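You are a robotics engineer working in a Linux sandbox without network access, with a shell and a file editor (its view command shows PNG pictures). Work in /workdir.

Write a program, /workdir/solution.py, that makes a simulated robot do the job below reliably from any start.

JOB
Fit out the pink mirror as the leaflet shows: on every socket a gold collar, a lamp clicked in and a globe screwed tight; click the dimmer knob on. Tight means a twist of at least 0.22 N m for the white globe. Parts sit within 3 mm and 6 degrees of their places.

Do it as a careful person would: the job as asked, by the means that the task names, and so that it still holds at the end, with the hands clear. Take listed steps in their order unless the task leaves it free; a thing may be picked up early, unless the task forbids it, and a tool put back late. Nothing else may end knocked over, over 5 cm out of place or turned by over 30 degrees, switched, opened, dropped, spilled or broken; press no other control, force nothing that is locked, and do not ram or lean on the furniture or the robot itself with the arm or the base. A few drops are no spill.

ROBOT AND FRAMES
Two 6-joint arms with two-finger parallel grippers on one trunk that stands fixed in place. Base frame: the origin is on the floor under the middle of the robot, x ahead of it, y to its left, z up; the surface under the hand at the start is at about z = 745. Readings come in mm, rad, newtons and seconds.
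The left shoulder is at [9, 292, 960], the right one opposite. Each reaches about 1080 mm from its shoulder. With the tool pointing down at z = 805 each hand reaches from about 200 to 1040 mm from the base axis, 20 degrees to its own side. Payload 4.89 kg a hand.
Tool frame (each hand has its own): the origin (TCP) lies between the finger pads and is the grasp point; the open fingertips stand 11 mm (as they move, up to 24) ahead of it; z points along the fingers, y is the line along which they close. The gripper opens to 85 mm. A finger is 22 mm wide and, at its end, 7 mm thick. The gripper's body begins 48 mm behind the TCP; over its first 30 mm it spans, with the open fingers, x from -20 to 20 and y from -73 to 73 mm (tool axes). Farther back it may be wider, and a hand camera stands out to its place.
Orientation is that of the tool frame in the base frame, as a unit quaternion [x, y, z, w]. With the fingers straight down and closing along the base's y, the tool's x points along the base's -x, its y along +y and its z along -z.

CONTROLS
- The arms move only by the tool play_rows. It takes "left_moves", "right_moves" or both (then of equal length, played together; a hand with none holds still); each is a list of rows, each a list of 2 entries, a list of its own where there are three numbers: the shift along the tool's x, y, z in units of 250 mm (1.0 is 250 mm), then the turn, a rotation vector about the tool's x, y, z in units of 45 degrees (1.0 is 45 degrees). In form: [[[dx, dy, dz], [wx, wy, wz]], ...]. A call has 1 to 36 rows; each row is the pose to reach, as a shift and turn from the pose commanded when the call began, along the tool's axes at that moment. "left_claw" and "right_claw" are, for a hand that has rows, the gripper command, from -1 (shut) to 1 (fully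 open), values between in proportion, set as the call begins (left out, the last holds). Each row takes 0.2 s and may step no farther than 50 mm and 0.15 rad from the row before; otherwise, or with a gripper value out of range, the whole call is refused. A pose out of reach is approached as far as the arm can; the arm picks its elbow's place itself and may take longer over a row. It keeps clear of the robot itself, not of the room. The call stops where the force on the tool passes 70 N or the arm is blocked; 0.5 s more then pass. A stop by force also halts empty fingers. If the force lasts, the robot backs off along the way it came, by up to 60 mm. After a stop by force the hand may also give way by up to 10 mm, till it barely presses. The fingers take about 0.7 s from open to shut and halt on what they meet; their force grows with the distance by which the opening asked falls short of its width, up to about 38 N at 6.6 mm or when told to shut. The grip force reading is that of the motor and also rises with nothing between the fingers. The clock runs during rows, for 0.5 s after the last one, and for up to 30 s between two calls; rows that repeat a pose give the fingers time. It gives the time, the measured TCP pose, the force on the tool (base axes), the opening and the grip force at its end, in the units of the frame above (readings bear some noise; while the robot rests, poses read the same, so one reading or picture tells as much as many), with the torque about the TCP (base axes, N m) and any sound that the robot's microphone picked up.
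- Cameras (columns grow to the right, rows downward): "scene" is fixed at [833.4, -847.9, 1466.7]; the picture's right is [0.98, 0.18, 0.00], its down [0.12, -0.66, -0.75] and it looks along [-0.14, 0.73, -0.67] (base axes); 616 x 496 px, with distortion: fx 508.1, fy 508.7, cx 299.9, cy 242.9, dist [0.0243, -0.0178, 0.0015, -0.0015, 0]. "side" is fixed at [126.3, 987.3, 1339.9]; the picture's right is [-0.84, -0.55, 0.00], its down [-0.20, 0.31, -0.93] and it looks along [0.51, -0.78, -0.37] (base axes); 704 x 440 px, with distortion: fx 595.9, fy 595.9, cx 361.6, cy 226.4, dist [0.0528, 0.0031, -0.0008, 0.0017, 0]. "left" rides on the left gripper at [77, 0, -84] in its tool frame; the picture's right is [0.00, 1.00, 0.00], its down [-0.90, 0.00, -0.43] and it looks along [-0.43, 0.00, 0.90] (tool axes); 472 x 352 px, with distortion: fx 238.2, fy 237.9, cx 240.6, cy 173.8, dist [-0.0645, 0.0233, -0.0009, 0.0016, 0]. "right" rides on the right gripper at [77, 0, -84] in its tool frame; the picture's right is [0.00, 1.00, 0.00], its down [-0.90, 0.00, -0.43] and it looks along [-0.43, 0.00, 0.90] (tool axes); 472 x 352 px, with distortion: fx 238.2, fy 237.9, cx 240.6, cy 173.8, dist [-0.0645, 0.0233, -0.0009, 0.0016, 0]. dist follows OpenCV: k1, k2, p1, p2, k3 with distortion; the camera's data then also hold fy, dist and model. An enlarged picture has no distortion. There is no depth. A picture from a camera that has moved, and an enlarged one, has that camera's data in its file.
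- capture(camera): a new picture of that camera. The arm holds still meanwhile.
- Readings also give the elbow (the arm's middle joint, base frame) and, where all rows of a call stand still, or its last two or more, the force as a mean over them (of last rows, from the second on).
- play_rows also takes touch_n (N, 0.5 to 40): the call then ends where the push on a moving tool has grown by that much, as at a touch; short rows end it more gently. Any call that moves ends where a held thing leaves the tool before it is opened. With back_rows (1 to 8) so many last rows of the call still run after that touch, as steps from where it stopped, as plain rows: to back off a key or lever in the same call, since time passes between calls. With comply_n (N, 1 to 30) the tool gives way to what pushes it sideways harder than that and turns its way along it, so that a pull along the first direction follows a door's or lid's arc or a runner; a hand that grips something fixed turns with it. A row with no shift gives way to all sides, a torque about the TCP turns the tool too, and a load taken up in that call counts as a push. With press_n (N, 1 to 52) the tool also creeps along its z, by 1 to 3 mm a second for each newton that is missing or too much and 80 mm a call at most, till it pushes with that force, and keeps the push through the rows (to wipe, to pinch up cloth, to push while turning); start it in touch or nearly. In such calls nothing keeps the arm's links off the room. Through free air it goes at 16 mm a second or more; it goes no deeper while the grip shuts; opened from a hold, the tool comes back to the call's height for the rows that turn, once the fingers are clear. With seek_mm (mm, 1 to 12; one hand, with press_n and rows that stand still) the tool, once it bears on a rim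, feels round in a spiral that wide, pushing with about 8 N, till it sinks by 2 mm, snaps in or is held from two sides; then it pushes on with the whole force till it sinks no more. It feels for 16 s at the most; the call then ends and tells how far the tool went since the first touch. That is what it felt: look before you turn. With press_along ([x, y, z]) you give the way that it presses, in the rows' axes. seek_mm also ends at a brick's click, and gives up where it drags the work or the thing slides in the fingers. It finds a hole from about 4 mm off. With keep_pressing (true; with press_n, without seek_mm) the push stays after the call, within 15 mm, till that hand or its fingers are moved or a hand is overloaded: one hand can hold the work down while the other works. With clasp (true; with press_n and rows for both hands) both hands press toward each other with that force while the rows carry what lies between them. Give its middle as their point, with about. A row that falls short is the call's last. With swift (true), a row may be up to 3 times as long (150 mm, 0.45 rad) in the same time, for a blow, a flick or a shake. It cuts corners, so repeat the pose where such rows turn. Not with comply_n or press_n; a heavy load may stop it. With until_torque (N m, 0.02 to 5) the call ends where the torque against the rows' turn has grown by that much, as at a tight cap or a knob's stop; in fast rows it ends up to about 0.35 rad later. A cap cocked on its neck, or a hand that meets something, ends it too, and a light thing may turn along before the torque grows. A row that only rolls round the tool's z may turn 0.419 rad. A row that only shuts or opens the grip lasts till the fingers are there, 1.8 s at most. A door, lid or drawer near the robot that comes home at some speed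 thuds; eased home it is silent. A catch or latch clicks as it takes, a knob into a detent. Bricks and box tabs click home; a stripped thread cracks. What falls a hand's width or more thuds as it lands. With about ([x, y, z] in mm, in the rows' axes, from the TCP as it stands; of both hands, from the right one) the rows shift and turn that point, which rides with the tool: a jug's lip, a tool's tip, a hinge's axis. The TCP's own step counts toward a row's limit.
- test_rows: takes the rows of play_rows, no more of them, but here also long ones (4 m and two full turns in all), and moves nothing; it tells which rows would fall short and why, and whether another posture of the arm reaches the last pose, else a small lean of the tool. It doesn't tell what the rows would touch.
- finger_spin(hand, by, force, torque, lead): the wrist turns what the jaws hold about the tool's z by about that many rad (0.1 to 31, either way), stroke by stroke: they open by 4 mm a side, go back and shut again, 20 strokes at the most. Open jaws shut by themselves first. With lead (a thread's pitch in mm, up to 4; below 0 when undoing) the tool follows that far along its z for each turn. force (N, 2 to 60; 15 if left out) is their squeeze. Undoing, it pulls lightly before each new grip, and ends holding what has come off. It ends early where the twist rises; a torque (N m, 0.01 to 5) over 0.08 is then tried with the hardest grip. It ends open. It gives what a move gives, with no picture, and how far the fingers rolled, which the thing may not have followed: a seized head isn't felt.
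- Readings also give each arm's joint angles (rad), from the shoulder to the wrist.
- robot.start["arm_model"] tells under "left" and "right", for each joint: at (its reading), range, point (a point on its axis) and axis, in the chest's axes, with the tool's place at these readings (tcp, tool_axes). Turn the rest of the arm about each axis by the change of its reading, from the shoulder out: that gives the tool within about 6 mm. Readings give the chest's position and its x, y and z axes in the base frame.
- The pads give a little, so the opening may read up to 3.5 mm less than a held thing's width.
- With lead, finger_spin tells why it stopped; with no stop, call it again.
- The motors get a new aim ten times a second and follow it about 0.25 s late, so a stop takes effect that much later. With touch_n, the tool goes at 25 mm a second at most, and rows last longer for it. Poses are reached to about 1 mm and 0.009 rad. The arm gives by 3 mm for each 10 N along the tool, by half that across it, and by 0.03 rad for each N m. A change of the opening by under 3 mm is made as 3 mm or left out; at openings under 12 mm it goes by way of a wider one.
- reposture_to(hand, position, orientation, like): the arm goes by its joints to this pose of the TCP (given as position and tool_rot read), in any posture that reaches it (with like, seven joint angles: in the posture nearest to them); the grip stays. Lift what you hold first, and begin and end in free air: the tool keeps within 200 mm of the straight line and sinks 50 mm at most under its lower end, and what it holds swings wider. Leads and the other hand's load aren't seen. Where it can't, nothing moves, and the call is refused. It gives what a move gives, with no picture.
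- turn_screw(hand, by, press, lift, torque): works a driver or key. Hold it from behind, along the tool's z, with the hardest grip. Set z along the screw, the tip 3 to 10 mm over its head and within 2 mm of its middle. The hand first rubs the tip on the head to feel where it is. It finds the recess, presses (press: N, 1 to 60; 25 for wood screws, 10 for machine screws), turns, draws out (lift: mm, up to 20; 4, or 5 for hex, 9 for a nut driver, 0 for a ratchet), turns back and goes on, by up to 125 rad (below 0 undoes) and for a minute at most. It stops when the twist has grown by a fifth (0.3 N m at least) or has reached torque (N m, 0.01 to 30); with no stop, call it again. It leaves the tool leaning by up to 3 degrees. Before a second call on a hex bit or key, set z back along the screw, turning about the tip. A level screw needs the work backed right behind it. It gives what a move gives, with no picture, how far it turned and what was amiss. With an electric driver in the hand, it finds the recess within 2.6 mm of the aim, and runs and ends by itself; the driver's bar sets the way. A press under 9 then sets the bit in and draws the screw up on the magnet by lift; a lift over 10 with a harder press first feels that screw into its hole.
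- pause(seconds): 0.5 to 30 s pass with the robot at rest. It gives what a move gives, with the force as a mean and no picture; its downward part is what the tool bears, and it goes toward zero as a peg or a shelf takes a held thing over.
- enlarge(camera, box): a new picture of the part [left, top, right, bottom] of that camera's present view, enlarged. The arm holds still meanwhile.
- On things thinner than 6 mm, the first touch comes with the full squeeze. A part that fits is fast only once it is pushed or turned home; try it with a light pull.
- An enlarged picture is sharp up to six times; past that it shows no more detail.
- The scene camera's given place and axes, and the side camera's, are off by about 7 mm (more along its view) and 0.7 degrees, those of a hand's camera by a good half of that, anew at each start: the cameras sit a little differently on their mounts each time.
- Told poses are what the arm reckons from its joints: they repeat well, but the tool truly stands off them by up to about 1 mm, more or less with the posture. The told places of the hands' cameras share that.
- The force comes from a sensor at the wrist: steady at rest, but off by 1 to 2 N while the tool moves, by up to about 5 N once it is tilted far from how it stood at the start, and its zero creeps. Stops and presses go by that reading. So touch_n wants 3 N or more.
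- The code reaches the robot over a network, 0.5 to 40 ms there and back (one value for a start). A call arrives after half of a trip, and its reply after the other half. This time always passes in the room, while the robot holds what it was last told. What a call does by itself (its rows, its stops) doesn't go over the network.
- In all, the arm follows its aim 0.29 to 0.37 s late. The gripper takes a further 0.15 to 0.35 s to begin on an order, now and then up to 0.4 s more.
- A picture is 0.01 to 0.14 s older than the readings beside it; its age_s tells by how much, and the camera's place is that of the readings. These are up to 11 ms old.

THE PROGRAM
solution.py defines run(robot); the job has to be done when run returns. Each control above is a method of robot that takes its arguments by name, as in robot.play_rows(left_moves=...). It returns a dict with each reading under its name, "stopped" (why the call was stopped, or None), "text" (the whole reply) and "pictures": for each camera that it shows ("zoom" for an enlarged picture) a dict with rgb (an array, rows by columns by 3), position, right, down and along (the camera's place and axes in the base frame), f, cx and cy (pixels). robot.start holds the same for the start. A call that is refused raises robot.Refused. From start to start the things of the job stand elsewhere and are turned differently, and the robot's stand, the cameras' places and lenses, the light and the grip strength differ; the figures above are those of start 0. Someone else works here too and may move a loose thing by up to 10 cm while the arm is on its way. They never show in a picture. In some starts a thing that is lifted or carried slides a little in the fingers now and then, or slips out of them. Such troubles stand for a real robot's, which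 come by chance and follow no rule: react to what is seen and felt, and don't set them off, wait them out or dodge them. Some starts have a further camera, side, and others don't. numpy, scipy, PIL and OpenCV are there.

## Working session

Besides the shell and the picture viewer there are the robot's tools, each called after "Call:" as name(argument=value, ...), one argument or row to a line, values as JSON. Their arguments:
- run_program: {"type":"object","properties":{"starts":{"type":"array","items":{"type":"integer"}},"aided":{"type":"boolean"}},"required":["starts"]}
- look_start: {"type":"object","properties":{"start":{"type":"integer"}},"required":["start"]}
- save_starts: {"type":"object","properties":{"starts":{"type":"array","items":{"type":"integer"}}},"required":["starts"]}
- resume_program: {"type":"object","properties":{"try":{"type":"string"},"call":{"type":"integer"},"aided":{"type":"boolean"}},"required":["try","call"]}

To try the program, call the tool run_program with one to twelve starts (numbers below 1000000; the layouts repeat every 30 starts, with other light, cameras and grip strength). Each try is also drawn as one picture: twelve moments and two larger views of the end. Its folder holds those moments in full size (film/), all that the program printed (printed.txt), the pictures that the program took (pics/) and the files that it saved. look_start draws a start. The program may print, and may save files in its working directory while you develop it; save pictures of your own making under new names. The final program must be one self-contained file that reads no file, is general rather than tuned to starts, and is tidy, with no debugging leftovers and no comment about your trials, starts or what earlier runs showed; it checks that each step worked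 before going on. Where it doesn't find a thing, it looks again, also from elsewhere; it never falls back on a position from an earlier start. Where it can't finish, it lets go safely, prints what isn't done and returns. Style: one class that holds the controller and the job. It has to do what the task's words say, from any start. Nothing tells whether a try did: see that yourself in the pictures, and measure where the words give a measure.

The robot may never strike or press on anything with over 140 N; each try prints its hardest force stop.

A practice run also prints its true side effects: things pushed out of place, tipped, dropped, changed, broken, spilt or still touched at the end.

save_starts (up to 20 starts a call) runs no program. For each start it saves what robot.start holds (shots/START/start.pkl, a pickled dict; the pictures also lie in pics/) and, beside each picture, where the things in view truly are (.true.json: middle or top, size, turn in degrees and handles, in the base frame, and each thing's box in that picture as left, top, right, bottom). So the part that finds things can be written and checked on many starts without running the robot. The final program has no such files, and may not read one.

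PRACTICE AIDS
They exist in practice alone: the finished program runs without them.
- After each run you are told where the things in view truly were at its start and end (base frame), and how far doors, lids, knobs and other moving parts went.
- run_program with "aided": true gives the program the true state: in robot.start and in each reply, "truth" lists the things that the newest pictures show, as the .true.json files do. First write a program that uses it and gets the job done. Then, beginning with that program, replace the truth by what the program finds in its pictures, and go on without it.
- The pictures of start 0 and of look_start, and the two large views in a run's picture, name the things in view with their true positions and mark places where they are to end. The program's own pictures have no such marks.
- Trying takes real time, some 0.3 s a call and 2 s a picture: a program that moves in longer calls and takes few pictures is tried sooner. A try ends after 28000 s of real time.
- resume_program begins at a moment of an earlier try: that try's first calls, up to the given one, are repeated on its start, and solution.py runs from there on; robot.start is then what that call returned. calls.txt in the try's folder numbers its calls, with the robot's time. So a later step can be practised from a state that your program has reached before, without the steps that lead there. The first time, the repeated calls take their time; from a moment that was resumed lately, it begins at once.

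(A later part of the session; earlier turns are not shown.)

```bash
cd /workdir && cat src/b_work.py | sed -n 420,680p
```

```text
        return heard(reply, "snap", "click")

    def is_on(self, hand, kind, middle):
        """Whether the camera sees a part at home on the place with this middle."""
        shape, home = SHAPES[kind], self.seat(kind, middle)
        view = self.look(hand, core_of(home, shape), RADIUS[kind] + 25)
        seen = fit(shape, [view], *scatter(home, square(2, 3)), (2, 1, 0.6), FLAT)
        return seen.quality > 0.28 and apart(seen.p, middle) < 2.5

    def forget(self, kind, place):
        """Count a place as vacant again."""
        self.fitted[kind].discard(place)
        self.unsure[kind].discard(place)

    def seat_collar(self, hand, place):
        """Lower a collar round a socket, and tell whether it went down."""
        middle = self.line_up(hand, place)
        if self.lower(hand, 5) > 4:
            self.press(hand, 8, seek_mm=4)
            if self.lower(hand, 5) > 4:
                return False
        self.let_go(hand)
        if not self.is_on(hand, "collar", middle):
            raise RuntimeError("the collar does not sit on its socket")
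        self.fitted["collar"].add(place)
        return True

    def click_in(self, hand, place):
        """Press a lamp or the knob home. If no click is heard, try it with a light pull.

        A lamp that stands on the rim would tip under the push, so it feels for its slot first.
        """
        self.line_up(hand, place)
        on_rim = self.lower(hand, 2) > 4 and self.held[hand].kind == "lamp"
        clicked = (not on_rim and self.press(hand, 25)) or self.press(hand, 30, seek_mm=4)
        if not clicked:
            start = self.pose(hand).p
            clicked = (self.short_of_home(hand) < 2.5 and self.feel(hand, start + UP * 7, 1)
                       and self.pose(hand).p[2] < start[2] + 2)
        if clicked:
            self.fitted[self.held[hand].kind].add(place)
            self.let_go(hand)
        return clicked

    def press_lamp(self, hand, place):
        """Press a lamp that may have popped out with the shut fingers, if it still stands."""
        try:
            middle = self.hover(hand, place, LAMP_ON_SOCKET)
        except RuntimeError:
            self.forget("lamp", place)
            raise
        top = Record(p=middle + UP * (LAMP_HEIGHT + fingertip(0)), R=self.aim[hand].R)
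        self.move(hand, shifted(top, UP * 15), opening=0, rest=4)
        if not self.feel(hand, top.p - UP * 6, 3):
            raise RuntimeError("the lamp was not felt where it was seen")
        self.press(hand, 25)
        self.back_off(hand)
        self.unsure["lamp"].discard(place)

    def set_globe_on(self, hand, place):
        """Lower a globe onto its thread and screw it down; tell whether it found the thread."""
        middle = self.line_up(hand, place)
        if self.lower(hand, 5) > 9:
            self.press(hand, 8, seek_mm=4)
            if self.lower(hand, 2) > 9:
                return False
        if place in self.unsure["lamp"]:
            raise RuntimeError("the lamp under the globe may have popped out")
        self.held[hand] = None
        self.fitted["globe"].add(place)
        self.unsure["globe"].add(place)
        self.screw_tight(hand, place, middle)
        return True

    def wrist_room(self, hand):
        """How far the wrist can still roll clockwise, as seen from above."""
        return WRIST - self.arms[hand].sense * self.now[hand + "_joint angles"][6]

    def roll(self, hand, by, step, rest=0, **options):
        """Roll the tool clockwise about its own axis, following the thread."""
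        count = int(abs(by) / step) + 1
        poses = [compose(self.aim[hand], Record(p=UP * PITCH * turn / (2 * np.pi), R=spin(turn)))
                 for turn in np.arange(1, count + 1) * by / count]
        return self.play(hand, poses + poses[-1:] * rest, **options)

    def wind_back(self, hand):
        self.roll(hand, self.wrist_room(hand) - 2 * WRIST, 0.415)

    def regrip(self, hand, middle, squeeze):
        """Open, wind back and close again, upright and centred; tell whether a globe is felt."""
        self.set_grip(hand, 56)
        self.move(hand, Record(p=at_height(middle, self.level + HOME["globe"] + 42),
                               R=frame(-UP, self.aim[hand].R[:, 0])))
        self.wind_back(hand)
        self.set_grip(hand, 44 - squeeze)
        return 41 < self.width(hand) < 48

    def tighten(self, hand):
        """Turn on in small steps, and tell whether the globe withstood the twist that is wanted."""
        twist = 0.0
        for _ in range(10):
            if self.wrist_room(hand) < 0:
                break
            reply = self.roll(hand, 0.1 if 0 < twist < 0.2 else 0.05, 0.04, rest=1)
            twist = reply[hand + "_torque"][2]
            if twist > TIGHT:
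                return True
        return False

    def screw_tight(self, hand, place, middle):
        """Screw down a globe that sits on its socket. A light grip bounds the twist on it.

        A globe that binds before it can be down is eased back once.
        """
        squeeze, tight, eased = 5.5, False, False
        for stroke in range(9):
            if not self.regrip(hand, middle, squeeze):
                self.forget("globe", place)
                raise RuntimeError("the globe is not on its socket")
            step = 0.415 if stroke < 3 else 0.2
            binds = self.roll(hand, self.wrist_room(hand), step, until_torque=0.2)["stopped"]
            if binds and stroke < 2 and not eased:
                self.wind_back(hand)
                eased = True
            elif binds and self.tighten(hand):
                tight = True
                break
            squeeze += 1.5 * (stroke > 2)
        self.let_go(hand)
        if not (tight and self.is_on(hand, "globe", middle)):
            raise RuntimeError("the globe is not screwed home")
        self.unsure["globe"].discard(place)

    def retighten(self, hand, place):
        middle = self.hover(hand, place, SHAPES["globe"], HOME["globe"] + 2 - SOCKET_TOP)
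        self.screw_tight(hand, place, middle)

    def install(self, hand, place):
        """Put the held part on its place. If it won't go, lift it, measure it and try again."""
        kind = self.held[hand].kind
        put_on = {"collar": self.seat_collar, "globe": self.set_globe_on}.get(kind, self.click_in)
        for _ in range(3):
            if put_on(hand, place):
                return
            self.mishaps += 1
            self.move(hand, shifted(self.aim[hand], UP * 45))
            if kind in ("lamp", "globe"):
                self.show(hand)
        raise RuntimeError(f"the {kind} did not go home")

    # ------------------------------------------------------------ the job

    def pull_mirror(self, far):
        """Draw the mirror 20 mm nearer, by the socket opposite a place that is out of reach."""
        self.pulls += 1
        tops = [self.post(place).p for place in range(6)]
        away = self.outward(nearer_hand(self.post(far).p), self.post(far).p)
        top = min(tops, key=lambda top: unit(top - self.mirror.p) @ away)
        hand = nearer_hand(top)
        self.travel(hand, Record(p=top + UP * 65, R=self.downward(hand, top)), 70)
        if self.feel(hand, top + UP * 15):
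            raise RuntimeError("the fingers met something beside the socket")
        self.set_grip(hand, 0)
        self.slide(hand, unit((top - self.mirror.p) * [1, 1, 0]) * 21, 2, touch_n=35)
        self.let_go(hand, 60)
        self.relocate_mirror(hand)

    def fit_one(self, kind):
        """Make fast or fit one more part of a kind, or move one to where it can be fitted from."""
        places = self.vacant(kind)
        for place in places + list(self.unsure[kind]):
            hands = [hand for hand in HANDS if self.serves(hand, place)]
            if not hands and self.pulls < 2:
                self.pull_mirror(place)
                return
            if hands and place in self.unsure[kind]:
                (self.press_lamp if kind == "lamp" else self.retighten)(hands[0], place)
                return
        if not any(thing.failures < 3 for thing in self.loose(kind)):
            self.search(kind, self.mirror.p)
        if not self.loose(kind):
            raise RuntimeError(f"no {kind} was found")
        grip = self.choose(self.loose(kind), places)
        wanted = grip.thing
        wanted.failures += 1
        there = [thing for thing in self.close_up(grip.hand, wanted)
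                 if thing.kind == kind and apart(thing.core, wanted.core) < 30]
        if not there:
            raise RuntimeError(f"the {kind} is no longer there")
        grip = self.choose(there, places)
        if (grip.cost > CLASH or wanted.failures % 3 == 0) and self.nudge(grip.hand, grip.thing):
            return
        self.pick(grip)
        if grip.place is None:
            self.set_down(grip.hand)
            return
        if grip.use == "pass":
            self.hand_over(grip.hand)
        elif kind in ("lamp", "globe"):
            self.show(grip.hand)
        self.install(grip.fitter, grip.place)

    def free_hands(self):
        """Set down or release what the hands still hold, and draw them back."""
        for hand in sorted(HANDS, key=lambda hand: self.held[hand] is not None):
            self.aim[hand] = self.pose(hand)
            if self.width(hand) < 6:
                self.held[hand] = None
            if self.held[hand]:
                try:
                    self.set_down(hand)
                except RuntimeError as trouble:
                    print(f"Letting go: {trouble}")
                    self.let_go(hand)
            elif self.width(hand) > 6 and self.now[hand + "_gripper_force"] > 3:
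                self.let_go(hand)
            elif self.aim[hand].p[2] < self.level + TRAVEL + 20:
                self.back_off(hand)

    def attempt(self, step, *arguments):
        """Take a step, and tell whether it went without a mishap."""
        try:
            step(*arguments)
            return True
        except (RuntimeError, ValueError, self.robot.Refused) as trouble:
            print(f"Mishap: {trouble}")
            self.mishaps += 1
            return False

    def unfinished(self):
        """The kinds of part that are not all fitted and fast, in the leaflet's order."""
        return [kind for kind in PLACES if self.vacant(kind) or self.unsure[kind]]

    def fit_all(self):
        """Work through the leaflet until all is done or one kind has taken too many steps."""
        steps_left = {kind: 4 * len(places) + 10 for kind, places in PLACES.items()}
        while self.unfinished() and steps_left[self.unfinished()[0]]:
            kind = self.unfinished()[0]
            steps_left[kind] -= 1
            if not self.attempt(self.fit_one, kind):
                near = min((self.pose(hand).p for hand in HANDS), key=lambda p: abs(p[1]))
                self.attempt(self.free_hands)
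                if len(self.loose(kind)) < len(self.vacant(kind)):
                    self.attempt(self.search, kind, near)

    def work(self):
        """Do the whole job, draw both hands clear and tell how it went."""
        for _ in range(3):
            if self.attempt(self.prepare):
                self.fit_all()
                break
            self.attempt(self.free_hands)
        for hand in HANDS:
            self.attempt(self.park, hand)
        for kind in self.unfinished():
            print(f"Not done: {len(self.vacant(kind))} {kind}(s) still to fit, "
                  f"{len(self.unsure[kind])} not known to be fast.")
        if not self.unfinished():
            print("The mirror is fitted out.")
```

```bash
cd /workdir && cat src/b_job.py
```

```text
def heard(reply, *sounds):
    return any(sound in reply["text"].partition("heard")[2] for sound in sounds)


class MirrorFitter:
    """Drives both arms through the job. A step that goes wrong raises RuntimeError."""

    def __init__(self, robot):
        self.robot = robot
        self.now = dict(robot.start)  # the newest readings
        self.arms = {hand: self.read_arm(hand) for hand in HANDS}
        self.aim = {hand: self.pose(hand) for hand in HANDS}  # the commanded poses
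        self.held = {hand: None for hand in HANDS}  # each held part's pose in its tool's axes
        self.level = 745.0 - TABLE  # the top of the mat, until it has been felt
        self.mat = self.mirror = None
        self.things = []  # what lies loose on the table
        self.fitted = {kind: set() for kind in PLACES}
        self.unsure = {kind: set() for kind in PLACES}  # fitted, but not known to be fast
        self.nudges = []  # from where and which way things have been pushed
        self.searches = self.mishaps = self.pulls = 0

    # ------------------------------------------------------------ arms

    def read_arm(self, hand):
        """The arm's joints in the base frame, and its camera's place and lens."""
        told, picture = self.now["arm_model"][hand], self.now["pictures"][hand]
        chest = Record(p=np.array(self.now["chest position"]), R=np.array(self.now["chest axes"]).T)
        tool = Record(p=np.array(told["tcp"]), R=np.array(told["tool_axes"]).T)
        camera = place_camera(picture, np.zeros(6))
        return Record(rest=np.array(told["at"]), limits=np.array(told["range"]),
                      pivots=placed(chest, np.array(told["point"])),
                      axes=np.array(told["axis"]) @ chest.R.T, tool=compose(chest, tool),
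                      sense=np.sign(np.dot(told["axis"][6], told["tool_axes"][2])),
                      camera=relative(self.pose(hand), Record(p=camera.eye, R=camera.axes)),
                      lens=camera, mount=np.zeros(6), white=table_colour(picture))

    def call(self, control, **arguments):
        reply = getattr(self.robot, control)(**arguments)
        self.now.update(reply)
        if heard(reply, "pop"):
            self.unsure["lamp"] |= self.fitted["lamp"] - self.fitted["globe"]
        return reply

    def pose(self, hand):
        return Record(p=np.array(self.now[hand + "_position"], float),
                      R=Rotation.from_quat(self.now[hand + "_tool_rot"]).as_matrix())

    def width(self, hand):
        return self.now[hand + "_width"]

    def foot(self, hand):
        return self.arms[hand].pivots[0]

    def outward(self, hand, point):
        """The level direction from the arm's foot to a point."""
        return unit((point - self.foot(hand)) * [1, 1, 0])

    def joints(self, hand, p, R):
        """The joint angles for a pose of the TCP, or None if it lies out of reach."""
        arm, foot = self.arms[hand], self.foot(hand)
        change = np.zeros(7)
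        change[0] = arm.axes[0, 2] * (bearing(p - foot) - bearing(arm.tool.p - foot))
        for _ in range(25):
            link, axes, pivots = Record(p=np.zeros(3), R=np.eye(3)), [], []
            for axis, pivot, turn in zip(arm.axes, arm.pivots, rot(arm.axes * change[:, None])):
                axes.append(link.R @ axis)
                pivots.append(placed(link, pivot))
                link = compose(link, Record(p=pivot - turn @ pivot, R=turn))
            tool, axes = compose(link, arm.tool), np.array(axes[:6])
            error = np.r_[(p - tool.p) / 300, R[:, 2] - tool.R[:, 2]]
            if np.linalg.norm(error) < 2e-3:
                q = arm.rest + change
                q[6] = wrapped(q[6] + rotvec(tool.R.T @ R)[2] * arm.sense, 2 * np.pi)
                room = np.minimum(q - arm.limits[:, 0], arm.limits[:, 1] - q)
                return q if q[3] > 0.17 and room.min() >= 0 and room[6] > 0.06 else None
            jacobian = np.hstack([np.cross(axes, tool.p - pivots[:6]) / 300,
                                  np.cross(axes, tool.R[:, 2])])
            step = np.linalg.solve(jacobian @ jacobian.T + 1e-3 * np.eye(6), jacobian @ error)
            change[:6] += step / max(1, 2 * np.abs(step).max())
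        return None

    def reaches(self, hand, p, R):
        return self.joints(hand, p, R) is not None

    def nearest(self, hand, p, R):
        """This pose, drawn toward the arm's foot as far as its reach and the leaflet demand."""
        for back in (0, 4, 8, 14, 20, 26, 33, 42, 60, 90, 130, 170, 210, 260):
            pose = Record(p=p - self.outward(hand, p) * back, R=R)
            blocked = self.mat and self.in_leaflet(placed(pose, hand_outline(0, 0)), 10).any()
            if not blocked and self.reaches(hand, pose.p, R):
                return pose
        return Record(p=p, R=R)

    def downward(self, hand, point, yaw=0.0):
        """Fingers down, with the camera toward the arm's foot or turned from there by yaw."""
        return frame(-UP, -spin(yaw) @ self.outward(hand, point))

    def play(self, hand, poses, opening=None, **options):
        """Send the tool through these poses, one row each, and return the last reply."""
        if opening is not None:
            options[hand + "_claw"] = float(np.clip(opening / 42.5 - 1, -1, 1))
        while poses:
            rows, turned, last = [], 0.0, self.aim[hand]
            for pose in poses[:36]:
                turned += np.linalg.norm(rotvec(last.R.T @ pose.R))
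                if turned > 3.05:  # a row can't tell more than half a turn
                    break
                row, last = relative(self.aim[hand], pose), pose
                rows.append([(row.p / 250).tolist(), (rotvec(row.R) * 4 / np.pi).tolist()])
            reply = self.call("play_rows", **{hand + "_moves": rows}, **options)
            poses, self.aim[hand] = poses[len(rows):], last
            if reply["stopped"]:
                self.aim[hand] = self.pose(hand)
                break
        return reply

    def move(self, hand, *goals, opening=None, rest=0, **options):
        """Go through free air in straight legs, rolling the way that the wrist allows."""
        off = relative(self.aim[hand], self.pose(hand))
        if np.linalg.norm(off.p) > 3 or np.linalg.norm(rotvec(off.R)) > 0.02:
            self.aim[hand] = self.pose(hand)
        last, wrist, poses = self.aim[hand], self.now[hand + "_joint angles"][6], []
        sense = self.arms[hand].sense
        for goal in goals:
            shift, tilt = goal.p - last.p, swing(last.R[:, 2], goal.R[:, 2])
            roll = rotvec((rot(tilt) @ last.R).T @ goal.R)[2]
            q = self.joints(hand, goal.p, goal.R)
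            if q is not None:
                roll += 2 * np.pi * round((sense * (q[6] - wrist) - roll) / (2 * np.pi))
                wrist = q[6]
            turn = np.hypot(roll, np.linalg.norm(tilt))
            count = int(max(np.linalg.norm(shift) / 48, turn / 0.145)) + 1
            poses += [Record(p=last.p + shift * u, R=rot(tilt * u) @ last.R @ spin(roll * u))
                      for u in np.arange(1, count + 1) / count]
            last = goal
        reply = self.play(hand, poses + poses[-1:] * rest, opening, **options)
        if reply["stopped"]:
            raise RuntimeError(f"the {hand} hand was stopped: {reply['stopped']}")
        if np.linalg.norm(self.pose(hand).p - last.p) > 15:
            raise RuntimeError(f"the {hand} hand fell short of its goal")

    def settle(self, hand, *goals, **options):
        """Go to a pose, then take out the error that the arm is left with if that is large."""
        self.move(hand, *goals, rest=2, **options)
        error = relative(self.pose(hand), goals[-1])
        if np.linalg.norm(error.p) > 1 or np.linalg.norm(rotvec(error.R)) > 0.015:
            self.play(hand, [compose(self.aim[hand], error)] * 2)

    def slide(self, hand, shift, step=15.0, **options):
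        """Shift the tool in a straight line, in rows of at most this step."""
        count = int(np.linalg.norm(shift) / step) + 1
        poses = [shifted(self.aim[hand], shift * k / count) for k in range(1, count + 1)]
        return self.play(hand, poses, **options)

    def feel(self, hand, goal, step=5.0):
        """Take the TCP gently toward a point, and tell whether it touched something on the way."""
        return bool(self.slide(hand, goal - self.pose(hand).p, step, touch_n=5)["stopped"])

    def set_grip(self, hand, opening):
        self.play(hand, [self.aim[hand]], opening)

    def route(self, hand, goal):
        """Way points to a pose: up, across clear of the leaflet, and down."""
        here, height = self.aim[hand], self.level + TRAVEL
        ends = [shifted(end, UP * max(0, height - end.p[2])) for end in (here, goal)]
        camera_path = np.linspace(ends[0].p, ends[1].p, 12) + UP * 60
        if self.mat and self.in_leaflet(camera_path, 115).any():
            beyond = [max(0, relative(self.mat, end).p[0] - self.mat.half[0]) for end in ends]
            ends[1:1] = [shifted(end, -self.mat.R[:, 0] * by) for end, by in zip(ends, beyond)]
        points, last = [], here
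        for end in [self.nearest(hand, end.p, end.R) for end in ends]:
            if np.linalg.norm(end.p - last.p) > 1 and np.linalg.norm(end.p - goal.p) > 1:
                points.append(end)
            last = end
        return points + [goal]

    def park(self, hand):
        aside = np.array([450.0, 740 * SIDE[hand], self.level + TRAVEL + 50])
        if apart(self.aim[hand].p, aside) > 20:
            self.move(hand, *self.route(hand, Record(p=aside, R=self.downward(hand, aside))))

    def travel(self, hand, goal, opening=None, rest=0):
        """Take one hand to a pose, with the other one out of its way."""
        self.park(OTHER[hand])
        self.move(hand, *self.route(hand, goal), opening=opening, rest=rest)

    # ------------------------------------------------------------ looking

    def look(self, hand, point=None, half=None):
        """A view from the hand's camera of half mm to either side of a point, or of everything."""
        arm = self.arms[hand]
        size = np.array(arm.lens.picture["rgb"].shape[1::-1])
        box = np.r_[0, 0, size]
        if point is not None:
            camera = compose(self.pose(hand), arm.camera)
            local = (point - camera.p) @ camera.R
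            scale = arm.lens.focus / local[2]
            span = size * np.clip(half * scale / size[0], 1 / 12, 1 / 2)
            middle = np.clip(local[:2] * scale + arm.lens.centre, span, size - span)
            box = np.r_[middle - span, middle + span]
        reply = self.robot.enlarge(camera=hand, box=[int(round(edge)) for edge in box])
        view = develop(place_camera(reply["pictures"]["zoom"], arm.mount), arm.white)
        other = self.pose(OTHER[hand])
        nearer = np.sign((view.eye - other.p) @ other.R[:, 1])
        for owner, side in ((hand, 1), (hand, -1), (OTHER[hand], nearer)):
            mask_out(view, placed(self.pose(owner), finger_corners(self.width(owner), side)))
        return view

    def look_down(self, hand, point, height, half, yaw=0.0, aside=0.0, back=0.0):
        """Bring the camera to a height over a point and view it."""
        R = self.downward(hand, point, yaw)
        eye = point + R @ [0.21 * height + back, aside, -height]
        self.travel(hand, self.nearest(hand, eye - R @ self.arms[hand].camera.p, R),
                    None if self.held[hand] else 85, rest=2)
        return self.look(hand, point, half)

    def variation(self):
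        """A turn that changes with each mishap, so that a second look differs from the first."""
        return (0.0, 0.5, -0.5)[self.mishaps % 3]

    # ------------------------------------------------------------ the mat and the mirror

    def floor(self, points, margin=0.0):
        """The height of the table, the mat or the mirror's face under the points."""
        return self.level + np.where(within(points, self.mirror, margin), FACE,
                                     np.where(within(points, self.mat, margin), 0, TABLE))

    def in_leaflet(self, points, margin=0.0):
        """Whether the points lie in or behind the leaflet that leans at the back of the mat."""
        local = (points - self.mat.p) @ self.mat.R
        depth = local[..., 0] - self.mat.half[0] - 8 + margin
        return (((depth > 0.5 * (local[..., 2] - TABLE)) & (np.abs(local[..., 1]) < 208 + margin))
                | (depth > 190))

    def post(self, place):
        return Record(p=placed(self.mirror, POSTS[place]), R=self.mirror.R)

    def seat(self, kind, point):
        """The pose of a part that is home on the post at this point."""
        return Record(p=at_height(point, self.level + HOME[kind]), R=self.mirror.R)

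    def fixtures(self):
        """Points on each of the posts and the parts that have been fitted to them."""
        posts = [self.post(place).p for place in range(len(POSTS))]
        return ([top + STUMP for top in posts[:6]] + [posts[6] + 0.3 * STUMP]
                + [placed(self.seat(kind, posts[place]), SKINS[kind])
                   for kind, places in self.fitted.items() for place in places])

    def find_mat(self, views):
        """Lay a rectangle round the large blue patches of the table."""
        step = 2.0
        ground = lattice(np.arange(250, 1150, step), np.arange(-750, 750, step), self.level)
        blue = ndimage.binary_opening(mosaic(views, ground, "blue") > 0.4, iterations=2)
        labels, count = ndimage.label(blue)
        sizes = np.bincount(labels[blue], minlength=count + 1)
        if sizes.sum() * step ** 2 < 40000:
            raise RuntimeError("the mat is not in view")
        points = ground[sizes[labels] > 0.15 * sizes.max()][:, :2].astype(np.float32)
        centre, sides, degrees = cv2.minAreaRect(points)
        yaw = np.radians(degrees) + (np.pi / 2 if sides[0] > sides[1] else 0)
        self.mat = Record(p=np.r_[centre, self.level], R=spin(wrapped(yaw, np.pi)),
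                          half=np.sort(sides) / 2 + step / 2)

    def find_mirror(self, views):
        """Match the pink frame over the whole mat, then fit the edge of the glass."""
        step, half = 4.0, np.array([112.5, 145.0])
        ground = self.mat.p + lattice(np.arange(-440, 360, step), np.arange(-480, 480, step))
        pink = mosaic(views, ground + UP * FACE, "pink") * ~self.in_leaflet(ground)
        patch, matches = square(50 * step, 101), []
        for yaw in turns(90):
            body = Record(p=np.zeros(3), R=spin(yaw), half=half)
            glass = Record(p=body.R[:, 0] * 21, R=body.R, half=np.array([81, 84]))
            band = within(patch, body) & ~within(patch, glass)
            template = (1.7 * band - 0.7 * within(patch, body, 25)).astype(np.float32)
            match = cv2.matchTemplate(pink, template, cv2.TM_CCORR)
            row, column = np.unravel_index(match.argmax(), match.shape)
            matches.append(Record(p=ground[row + 50, column + 50], R=body.R,
                                  quality=match.max() / band.sum()))
        best = max(matches, key=lambda each: each.quality)
        if best.quality < 0.35:
            raise RuntimeError("the mirror is not in view")
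        tried = scatter(best, square(7, 3), np.outer([-0.04, 0, 0.04], UP))
        seen = fit(GLASS, views, *tried, (8, 4, 2), FLAT)
        self.mirror = Record(p=seen.p, R=seen.R, half=half)

    def relocate_mirror(self, hand):
        self.find_mirror([self.look_down(hand, self.mirror.p + UP * FACE, 300, 300, aside=aside)
                          for aside in (-50, 50)])
        self.things = [thing for thing in self.things if not within(thing.core, self.mirror)]

    def get_bearings(self):
        """Find the mat and the mirror from high over the front of the table."""
        for x, lean in ((430, 0.26), (520, 0.1), (380, 0.4)):
            R, views = frame([np.sin(lean), 0, -np.cos(lean)], BACK), []
            for hand in HANDS:
                high = np.array([x, 230 * SIDE[hand], self.level + 330])
                self.move(hand, Record(p=high, R=R), opening=85)
            for hand in HANDS:
                self.arms[hand].white = table_colour(self.look(hand).picture)
                views.append(self.look(hand))
            try:
                self.find_mat(views)
                self.find_mirror(views)
                return views
            except RuntimeError as trouble:
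                print(f"Looking again: {trouble}")
        raise RuntimeError("the mirror was not found")

    def touch_level(self, hand, place):
        """Learn the mat's height, as this arm reckons it, by a touch on the top of a socket."""
        top = self.post(place).p
        self.travel(hand, Record(p=top + UP * (fingertip(0) + 18), R=self.downward(hand, top)), 0)
        touched = self.feel(hand, top + UP * (fingertip(0) - 14), 3)
        level = self.pose(hand).p[2] - fingertip(0) - SOCKET_TOP
        self.move(hand, shifted(self.aim[hand], UP * 30))
        if not touched or abs(level - self.level) > 8:
            raise RuntimeError("the socket was not felt where it was seen")
        self.level = self.mat.p[2] = self.mirror.p[2] = level

    def remounted(self, hand, view):
        """The view with its camera placed by the newest estimate of the mount."""
        return altered(view, **vars(place_camera(view.picture, self.arms[hand].mount)))

    def adjust_camera(self, hand, views, doubt):
        """Find the camera's mount and the mirror's place that best explain views of sockets."""
        arm, sightings = self.arms[hand], []
        for place, view in views:
            view = self.remounted(hand, view)
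            seen = fit(SOCKET, [view], *scatter(self.post(place), square(doubt, 11)),
                       (doubt / 5, doubt / 10, doubt / 20), FLAT)
            if seen.quality > 0.25:
                sightings.append((place, view.picture, project(view, seen.p)))
        if len(sightings) < 7:
            raise RuntimeError("too few sockets were seen")

        def mirror_for(x):
            return altered(self.mirror, p=self.mirror.p + np.r_[x[6:8], 0],
                           R=spin(x[8]) @ self.mirror.R)

        def misses(x):
            errors = []
            for place, picture, pixel in sightings:
                view, top = place_camera(picture, x[:6]), placed(mirror_for(x), POSTS[place])
                scale = np.linalg.norm(top - view.eye) / view.focus
                errors.append((project(view, top) - pixel) * scale)
            return np.r_[np.ravel(errors), x[:3] / 30, x[3:6] * 15]

        found = least_squares(misses, np.r_[arm.mount, 0, 0, 0], loss="soft_l1", f_scale=0.3,
                              x_scale=[1, 1, 1, 0.005, 0.005, 0.005, 1, 1, 0.005])
        if np.median(np.abs(found.fun)) > 0.5:
            raise RuntimeError("the views of the sockets disagree")
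        arm.mount, self.mirror = found.x[:6], mirror_for(found.x)

    def calibrate(self, hand):
        """Work out how the camera sits on its mount from views of the sockets at several turns."""
        arm, views = self.arms[hand], []
        places = sorted(range(6), key=lambda place: apart(self.post(place).p, self.foot(hand)))[:4]
        middle = np.mean([self.post(place).p for place in places[:2]], 0)
        for yaw, height in ((-1.7, 106), (0, 196), (0, 106), (1.7, 106)):
            R = self.downward(hand, middle, yaw + self.variation())
            self.travel(hand, self.nearest(hand, middle + R @ [-10, 0, -height], R), 85, rest=3)
            camera = compose(self.pose(hand), arm.camera)
            for place in places:
                local = relative(camera, self.post(place)).p
                if abs(local[0]) < 0.8 * local[2] and -0.6 < local[1] / local[2] < 0.3:
                    views.append((place, self.look(hand, self.post(place).p, 35)))
        self.adjust_camera(hand, views, 20)
        self.touch_level(hand, places[0])
        self.adjust_camera(hand, views, 6.5)

    def prepare(self):
        """Find the mirror, calibrate both cameras on it and list the loose things."""
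        for arm in self.arms.values():
            arm.mount = np.zeros(6)
        views = self.get_bearings()
        self.relocate_mirror(HANDS[0])
        for hand in HANDS:
            self.calibrate(hand)
        self.find_mat([self.remounted(hand, view) for hand, view in zip(HANDS, views)])
        for hand, centre in self.patches():
            self.scan(hand, centre)

    # ------------------------------------------------------------ loose things

    def globe_poses(self, core):
        """The ways in which a globe with its ball here can have its neck's rim on the ground."""
        if core[2] > self.floor(core, 12) + 28.5:
            return [(0, 1, 0)]
        rim = np.array([SHAPES["globe"].core, 15.3])
        floors = self.floor(core + circle(30, 0, 12))
        heights = core[2] - np.unique(np.linspace(floors.min(), floors.max(), 3))
        tilts = bearing(rim) + np.arccos(np.clip(heights / np.linalg.norm(rim), -1, 1))
        return [(np.degrees(tilt), 60, 0) for tilt in tilts]

    def recognise(self, kind, views, eye, point):
        """The pose that best suits a thing of this kind, seen from an eye in line with a point."""
        shape, floor, reaches = SHAPES[kind], self.floor(point), (5, 3, 1.5, 0.8)

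        def on_sight_line(height):
            return eye + (point - eye) * (floor + height - eye[2]) / (point - eye)[2]

        def resting(hold):
            return fit(shape, views, *guesses(shape, shape.poses, on_sight_line), reaches, hold)

        if kind == "holder":
            thing = resting(FLAT)
        elif len(views) == 1:
            thing = resting((0.02, 0.02, 1, 2e4, 2e4, 2))
        elif kind == "globe":
            tried = guesses(BALL, [(0, 1, height) for height in (13, 22, 31)], on_sight_line)
            core = core_of(fit(BALL, views, *tried, reaches), BALL)
            thing, raised = (fit(shape, views, *guesses(shape, poses, lambda height: core),
                                 reaches[1:], (0.02, 0.02, 0.02, stiff, stiff, 2))
                             for poses, stiff in ((self.globe_poses(core), 3e3),
                                                  (shape.odd_poses, 100)))
            if raised.quality > thing.quality + 0.05:
                thing = raised
        else:
            poses = shape.poses + shape.odd_poses
            first = fit(shape, views, *guesses(shape, poses, on_sight_line), reaches)
            core = core_of(first, shape)
            thing = fit(shape, views, *guesses(shape, poses, lambda height: core), reaches[1:])
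            if first.quality > thing.quality + 0.03:
                thing = first
            level = resting((0.02, 0.02, 300, 2e4, 2e4, 2))
            if level.quality > max(0.3, thing.quality - (0.07 if kind == "knob" else 0.13)):
                thing = level
            if angle(thing.R[:, 2], UP) < STANDING[kind]:
                thing = altered(thing, p=core_of(thing, shape) - UP * shape.core, R=np.eye(3))
        return altered(thing, kind=kind, core=core_of(thing, shape), failures=0)

    def lies_loose(self, thing, views):
        """Whether a find is well in view and rests where a loose thing can."""
        rim = thing.core + circle(RADIUS[thing.kind], 0, 6)
        gap = placed(thing, SKINS[thing.kind][::7])[:, 2].min() - self.floor(thing.core, 20)
        return (any(shows(view, rim).sum() >= 5 for view in views) and -50 < gap < 28
                and thing.core[2] > self.floor(thing.core, -12) - 1
                and not self.in_leaflet(thing.core, 5))

    def find_things(self, kind, views, ground, step):
        """The loose things of a kind that the views show over a lattice of the ground."""
        tried, found = [], []
        for view in views:
            for point in spot(kind, view, ground, step):
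                if (self.in_leaflet(point, 5)
                        or any(apart(point, old) < 0.7 * RADIUS[kind] for old in tried)):
                    continue
                tried.append(point)
                thing = self.recognise(kind, views, view.eye, point)
                if (thing.quality > 0.3 and closure(SHAPES[kind], views, thing) > 0.55
                        and self.lies_loose(thing, views)):
                    found.append(thing)
        return found

    def take_stock(self, views, centre, half):
        """Bring the list of loose things up to date from some views, and return what they show."""
        step, seen = 2.0, []
        ground = centre * [1, 1, 0] + lattice(*[np.arange(-half, half, step)] * 2)
        ground[..., 2] = ndimage.gaussian_filter(self.floor(ground), 4)
        for body in self.fixtures():
            for view in views:
                mask_out(view, body[::5])
        found = [thing for kind in SHAPES for thing in self.find_things(kind, views, ground, step)]
        for thing in sorted(found, key=lambda thing: -thing.quality):
            if not any(overlap(thing, other) for other in seen):
                seen.append(thing)
        unseen = []
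        for old in self.things:
            same = [thing for thing in seen if overlap(thing, old)]
            for thing in same:
                thing.failures = max(thing.failures, old.failures)
            if not same and (old.kind == "holder" or apart(old.core, centre) > 30):
                unseen.append(old)
        self.things = seen + unseen
        return seen

    def patches(self, shift=0.0):
        """The hands and the middles of the patches in which the table is looked over."""
        back = self.mat.half[0] + shift
        return [(hand, placed(self.mat, np.array([back + x, SIDE[hand] * (y + 1.5 * shift), 0])))
                for hand in HANDS[::-1]
                for y, xs in ((160, (-390, -190, 0)), (460, (0, -190, -390))) for x in xs]

    def scan(self, hand, centre, yaw=0.0):
        self.take_stock([self.look_down(hand, centre, 330, 200, yaw)], centre, 260)

    def loose(self, kind):
        return [thing for thing in self.things if thing.kind == kind]

    def vacant(self, kind):
        """The places that still lack this kind of part."""
        return [place for place in PLACES[kind] if place not in self.fitted[kind]]

    def search(self, kind, near):
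        """Look the table over, outward from a point, until enough parts of a kind are known.

        Each search looks from other places than the one before.
        """
        self.searches += 1
        shift, yaw = ((0, 0.0), (-95, 0.7), (45, -0.7))[self.searches % 3]
        patches = sorted(self.patches(shift), key=lambda patch: apart(patch[1], near))
        for hand, centre in [(nearer_hand(near), at_height(near, self.level))] + patches:
            self.scan(hand, centre, yaw)
            if sum(thing.failures < 3 for thing in self.loose(kind)) >= len(self.vacant(kind)):
                return

    def close_up(self, hand, thing):
        """What lies round a thing, as measured in near views. A slender lamp takes a third view."""
        point = at_height(thing.core, self.floor(thing.core))
        offsets = [(-45, 0), (45, 0)] + [(0, 70)] * (thing.kind == "lamp")
        views = [self.look_down(hand, point, 245, 105, self.variation(), aside, back)
                 for aside, back in offsets]
        return self.take_stock(views, point, 120)
```

```bash
cd /workdir && sed -n 1,330p src/a_head.py
```

```text
"""Fit out the pink vanity mirror: six collars, six lamps, six globes, then the knob.

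Things are found by fitting their known outlines to pictures from the hand cameras. A part that
stands is picked from above and fitted by the same hand. One that lies is picked by one hand and
passed to the other, which then holds it along its axis. One that is out of reach, or lies
awkwardly, is first set down on a free spot.

Lengths are in mm and angles in rad. A pose is a record of a place p and a matrix of axes R.
"""
from functools import lru_cache
from types import SimpleNamespace as Record

import cv2
import numpy as np
from scipy import ndimage
from scipy.optimize import least_squares
from scipy.spatial.transform import Rotation

HANDS = ("left", "right")
OTHER = {"left": "right", "right": "left"}
SIDE = {"left": 1.0, "right": -1.0}
UP = np.array([0.0, 0.0, 1.0])
BACK = np.array([-1.0, 0.0, 0.0])

# Heights over the top of the mat.
TABLE, FACE, SOCKET_TOP, TRAVEL = -9.0, 30.0, 50.0, 156.0
# In the mirror's axes: the tops of the six sockets and of the dimmer's shaft.
POSTS = np.array([(x, y, SOCKET_TOP) for x in (78, 0, -78) for y in (115, -115)] + [(-86, 0, 42)])
# The posts that each kind of part goes on, in the leaflet's order.
PLACES = {"collar": range(6), "lamp": range(6), "globe": range(6), "knob": [6]}
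# The height of each part's origin when it is just clear of its place, and when it is home.
CLEAR = {"collar": 54.0, "lamp": 61.0, "globe": 82.0, "knob": 46.0}
HOME = {"collar": 30.0, "lamp": 50.0, "globe": 39.3, "knob": 31.0}
LAMP_HEIGHT = 27.0
PITCH = 2.0  # of the globes' thread, which is three turns long
TIGHT = 0.35  # N m, safely over the 0.22 that is asked for
WRIST = 2.85  # how far the wrist is rolled to either side
CLASH = 24.0  # a grip that costs more than this would touch something
ELBOW_ROOM = 415.0  # a hand takes nothing that lies nearer than this to the other arm's foot


# ---------------------------------------------------------------- geometry

def unit(v):
    v = np.asarray(v, float)
    return v / np.maximum(np.linalg.norm(v, axis=-1, keepdims=True), 1e-9)


def rot(vector):
    return Rotation.from_rotvec(vector).as_matrix()


def rotvec(matrix):
    return Rotation.from_matrix(matrix).as_rotvec()


def spin(by):
    return rot(UP * by)


def angle(a, b):
    return np.arccos(np.clip(unit(a) @ unit(b), -1, 1))


def swing(a, b):
    """The shortest rotation vector that takes direction a to direction b."""
    return unit(np.cross(a, b)) * angle(a, b)


def frame(z, x):
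    """Axes with this z, and with x as near to the given one as can be."""
    z = unit(z)
    y = unit(np.cross(z, x))
    return np.column_stack([np.cross(y, z), y, z])


def heading(yaw):
    return np.stack([np.cos(yaw), np.sin(yaw), 0 * yaw], -1)


def bearing(v):
    return np.arctan2(v[1], v[0])


def wrapped(turn, period):
    """The smallest turn that differs from this one by whole periods."""
    return (turn + period / 2) % period - period / 2


def apart(a, b):
    """Distance as seen from above."""
    return np.linalg.norm(np.asarray(a)[..., :2] - np.asarray(b)[..., :2], axis=-1)


def at_height(point, height):
    return np.r_[point[:2], height]


def turns(count):
    return np.arange(count) * 2 * np.pi / count


def circle(radius, height, count):
    return heading(turns(count)) * radius + UP * height


def lattice(xs, ys, z=0.0):
    x, y = np.meshgrid(xs, ys, indexing="ij")
    return np.stack([x, y, np.full(x.shape, z)], -1).astype(float)


def square(half, count):
    return lattice(*[np.linspace(-half, half, count)] * 2)


def placed(pose, local):
    """A point given in the axes of a pose, in the axes that the pose is given in."""
    return pose.p + local @ pose.R.T


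def compose(outer, inner):
    return Record(p=placed(outer, inner.p), R=outer.R @ inner.R)


def relative(outer, pose):
    return Record(p=(pose.p - outer.p) @ outer.R, R=outer.R.T @ pose.R)


def shifted(pose, by):
    return Record(p=pose.p + by, R=pose.R)


def altered(record, **changes):
    return Record(**{**vars(record), **changes})


def within(points, plate, margin=0.0):
    """Whether the points lie over a rectangular plate (p, R, half sizes)."""
    local = (points - plate.p) @ plate.R
    return (np.abs(local[..., :2]) < plate.half + margin).all(-1)


# ---------------------------------------------------------------- shapes

def rectangle(x0, x1, y0, y1, z):
    corners = [(x0, y0, z), (x1, y0, z), (x1, y1, z), (x0, y1, z)]
    return list(zip(corners, corners[1:] + corners[:1]))


def model(gap, rings=(), drums=(), ball=None, block=None, lines=(), bore=0.0, core=0.0, tint=None,
          **facts):
    """A rigid shape round its z axis, with sample points this gap apart on its edges.

    rings are (height, radius), drums (bottom, top, radius), ball (height, radius), block
    (bottom, top, half length, half width) and lines pairs of end points.
    """
    lines = list(lines)
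    if block:
        low, high, a, b = block
        bottom, top = rectangle(-a, a, -b, b, low), rectangle(-a, a, -b, b, high)
        lines += bottom + top + [(u[0], v[0]) for u, v in zip(bottom, top)]
    points, tangents = [np.zeros((0, 3))], [np.zeros((0, 3))]
    for height, radius in rings:
        ring = circle(radius, height, int(2 * np.pi * radius / gap))
        points.append(ring)
        tangents.append(unit(np.cross(UP, ring)))
    for start, end in np.array(lines, float):
        count = int(2 * np.linalg.norm(end - start) / gap) + 1
        points.append(start + np.outer((np.arange(count) + 0.5) / count, end - start))
        tangents.append(np.tile(unit(end - start), (count, 1)))
    walls = [(height, radius, side) for low, high, radius in drums
             for height in np.arange(low + gap / 4, high, gap / 2) for side in (1, -1)]
    return Record(points=np.vstack(points), tangents=np.vstack(tangents), drums=drums, ball=ball,
                  walls=np.reshape(walls, (-1, 3)), block=block, bore=bore, core=core, tint=tint,
                  **facts)


def inside(shape, points, slack):
    """Whether the points lie deeper than the slack inside a shape."""
    x, y, height = np.moveaxis(points, -1, 0)
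    radius = np.hypot(x, y)
    hit = np.zeros(height.shape, bool)
    for low, high, outer in shape.drums:
        hit |= ((height > low + slack) & (height < high - slack) & (radius < outer - slack)
                & (radius >= shape.bore))
    if shape.ball:
        hit |= np.hypot(radius, height - shape.ball[0]) < shape.ball[1] - slack
    if shape.block:
        low, high, a, b = shape.block
        hit |= ((height > low + slack) & (height < high - slack) & (np.abs(x) < a - slack)
                & (np.abs(y) < b - slack))
    return hit


def outline(shape, eyes):
    """Edge points, their tangents and which of them show, for each eye in the shape's axes."""
    height, radius, side = shape.walls.T
    across = np.maximum(np.hypot(eyes[:, :1], eyes[:, 1:2]), radius)
    grazing = heading(np.arctan2(eyes[:, 1:2], eyes[:, :1]) + side * np.arccos(radius / across))
    points = [np.tile(shape.points, (len(eyes), 1, 1)),
              grazing * radius[:, None] + UP * height[:, None]]
    tangents = [np.tile(shape.tangents, (len(eyes), 1, 1)), 0 * grazing + UP]
    steps, slack = np.array([0, 1, 2.5, 5, 8, 12, 18, 26]), 0.15
    if shape.ball:
        centre, radius = UP * shape.ball[0], shape.ball[1]
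        sight = eyes[:, None] - centre
        sine = radius / np.linalg.norm(sight, axis=-1, keepdims=True)
        sight = unit(sight)
        u = unit(np.cross(sight, [0.8, 0.55, 0.25]))
        spokes = np.cos(turns(48))[:, None] * u + np.sin(turns(48))[:, None] * np.cross(sight, u)
        points.append(centre + radius * (spokes * np.sqrt(1 - sine ** 2) + sight * sine))
        tangents.append(np.cross(sight, spokes))
        slack = slack - 0.08 * steps  # an edge that barely shows behind the ball is no use
    points = np.concatenate(points, 1)
    sight_lines = points[:, :, None] + unit(eyes[:, None] - points)[:, :, None] * steps[:, None]
    return points, np.concatenate(tangents, 1), ~inside(shape, sight_lines, slack).any(-1)


def skin(shape):
    """Points all over a shape's surface."""
    drums, parts = list(shape.drums), []
    if shape.ball:
        centre, radius = shape.ball
        drums += [(centre + radius * np.cos(a), centre + radius * np.cos(a), radius * np.sin(a))
                  for a in np.arange(0.05, np.pi, 1.2 / radius)]
    for low, high, radius in drums:
        parts += [circle(radius, z, int(6 * radius) + 1) for z in np.arange(low, high + 0.5)]
        parts += [circle(r, z, int(6 * r) + 1) for z in (low, high) if high > low
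                  for r in np.arange(shape.bore, radius)]
    if shape.block:
        _, high, a, b = shape.block
        parts.append(lattice(np.arange(-a, a + 0.5), np.arange(-b, b + 0.5), high).reshape(-1, 3))
    return np.vstack(parts)


# A part's origin is the middle of the face that it sits on. core is the height of the point by
# which it is spotted, spots are points that show its tint, and poses are the ways that it rests
# as (tilt of its axis in degrees, number of headings to try, height of the core). The odd poses
# can only be told from two views. The holders are the blocks in which the lamps come.
LAMP_BODY = dict(rings=[(0, 7.5), (10, 7.5), (25.2, 6.8), (LAMP_HEIGHT, 5)],
                 drums=[(0, 10, 7.5), (10, 25.2, 6.8)], core=18.0, spots=circle(4, 23, 6))
SHAPES = {
    "collar": model(3.0, rings=[(9, 20.5), (9, 12.7), (0, 20.5)], drums=[(0, 9, 20.5)], bore=11.5,
                    core=6.0, tint="gold", spots=circle(16.5, 9, 10),
                    poses=[(0, 1, 6)], odd_poses=[(20, 8, 7)]),
    "lamp": model(2.0, **LAMP_BODY, tint="yellow", poses=[(93, 16, 7), (0, 1, 30)],
                  odd_poses=[(120, 12, 7), (65, 12, 12)]),
    "globe": model(3.0, rings=[(0, 15.3), (0, 11.5)], drums=[(0, 15, 15.3)], ball=(30.5, 22.5),
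                   core=30.5, tint="white", spots=circle(10, 30.5, 6),
                   poses=[(82, 18, 22), (0, 1, 30.5)],
                   odd_poses=[(100, 36, 22), (115, 36, 22), (135, 28, 22), (160, 14, 22)]),
    "knob": model(2.5, rings=[(0, 12.5), (15.8, 12.5), (16.8, 11.5)], drums=[(0, 15.8, 12.5)],
                  core=8.0, tint="black", spots=circle(7, 8, 6),
                  poses=[(0, 1, 8), (28, 12, 9)], odd_poses=[(90, 12, 12.5)]),
    "holder": model(4.0, block=(0, 12, 9, 11), core=10.0, tint="brown",
                    spots=lattice([-7, 7], [-9, 0, 9], 12).reshape(-1, 3), poses=[(0, 4, 10)]),
}
# Close to the fingers, shadows and highlights spoil a part's tint.
UNTINTED = {kind: altered(shape, tint=None) for kind, shape in SHAPES.items()}
BALL = model(3.0, ball=(30.5, 22.5), core=30.5)
BLADED_LAMP = model(2.0, **LAMP_BODY, block=(-8, 0, 5, 1.4))
SOCKET = model(1.5, rings=[(0, 9.8), (-1, 10.7)], drums=[(-8, -1, 10.7)], tint="white",
               lines=2 * rectangle(-1.92, 1.92, -5.4, 5.4, 0), spots=circle(7.5, 0, 8))
LAMP_ON_SOCKET = model(2.0, rings=LAMP_BODY["rings"] + [(0, 9.8), (-1, 10.7)],
                       drums=LAMP_BODY["drums"] + [(-8, -1, 10.7)], core=10.0, tint="yellow",
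                       spots=LAMP_BODY["spots"])
SHAFT = model(0.8, rings=[(0, 2), (-1, 3), (-12, 3)], drums=[(-12, -1, 3)])
GLASS = model(12.0, lines=rectangle(-58, 100, -82, 82, FACE + 2))

SKINS = {kind: skin(shape) for kind, shape in SHAPES.items()}
SKINS["lamp"] = np.vstack([SKINS["lamp"]] + [circle(4, -depth, 20) for depth in range(9)])
STUMP = skin(model(2.0, drums=[(-1, 0, 11)]))
STANDING = {"collar": 0.1, "lamp": 0.4, "knob": 0.15}  # seen tilts that mean upright
RADIUS = {"collar": 20.5, "lamp": 7.5, "globe": 22.5, "knob": 12.5, "holder": 10.0}


def core_of(pose, shape):
    return placed(pose, UP * shape.core)


def overlap(a, b):
    """Whether two finds lie so near each other that they must be the same thing."""
    if {a.kind, b.kind} == {"lamp", "holder"}:
        return False
    return any(apart(one.core, point) < RADIUS[other.kind] + 2 for one, other in ((a, b), (b, a))
               for point in (other.core, 0.4 * other.core + 0.6 * other.p))


# ---------------------------------------------------------------- grips

def nearer_hand(point):
    return "left" if point[1] > 0 else "right"


def fingertip(width):
    """How far the fingertips stand ahead of the TCP at this opening."""
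    return np.interp(width, [15, 30, 45, 60, 85], [24.3, 23.6, 22.1, 19.0, 10.9])


def finger_corners(width, side):
    profile = ((-0.7, 0.5), (8, 0.5), (15, -6), (-0.7, -50), (15, -50))
    return np.array([(x, side * (width / 2 + y), fingertip(width) + z)
                     for x in (-11.5, 11.5) for y, z in profile])


@lru_cache(maxsize=None)
def hand_outline(width, opening):
    """Points on the side of the hand that leads, as it shuts from an opening to a width.

    They lie too close together for a standing lamp to pass between them.
    """
    tip, pad, link = fingertip(width), np.linspace(-11, 11, 7), np.linspace(-14, 14, 4)
    parts = [lattice(pad, np.linspace(width / 2 + 1, opening / 2 + 7.5, 6), tip),
             lattice(pad, opening / 2 + np.array([4, 10.5, 14]), fingertip(opening) - 5),
             lattice([-11, 11], opening / 2 + np.array([0, 7, 14]), tip - 20),
             lattice(link, opening / 2 + np.array([18, 25, 33]), tip - 40),
             lattice(link, [opening / 2 + 41], -32),
             lattice(np.linspace(-20, 20, 5), np.linspace(5, 73, 8), -48),
             lattice(np.r_[-58:-27:10, 55:106:10], [5, 14, 24], -60),
             lattice([-60, 0, 60], [0, 60], -150)]
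    half = np.vstack([points.reshape(-1, 3) for points in parts])
    return np.vstack([half, half * [1, -1, 1]])


def ways_to_grip(kind, axis):
    """Every grip worth weighing for a part whose axis points this way.

    A grip's use is "fit" if the part can go onto the mirror as held, "pass" if the other hand can
    take it over along its axis, and "shift" if it only serves to move the part elsewhere. Its
    offset leads from the part's origin to the TCP.
```

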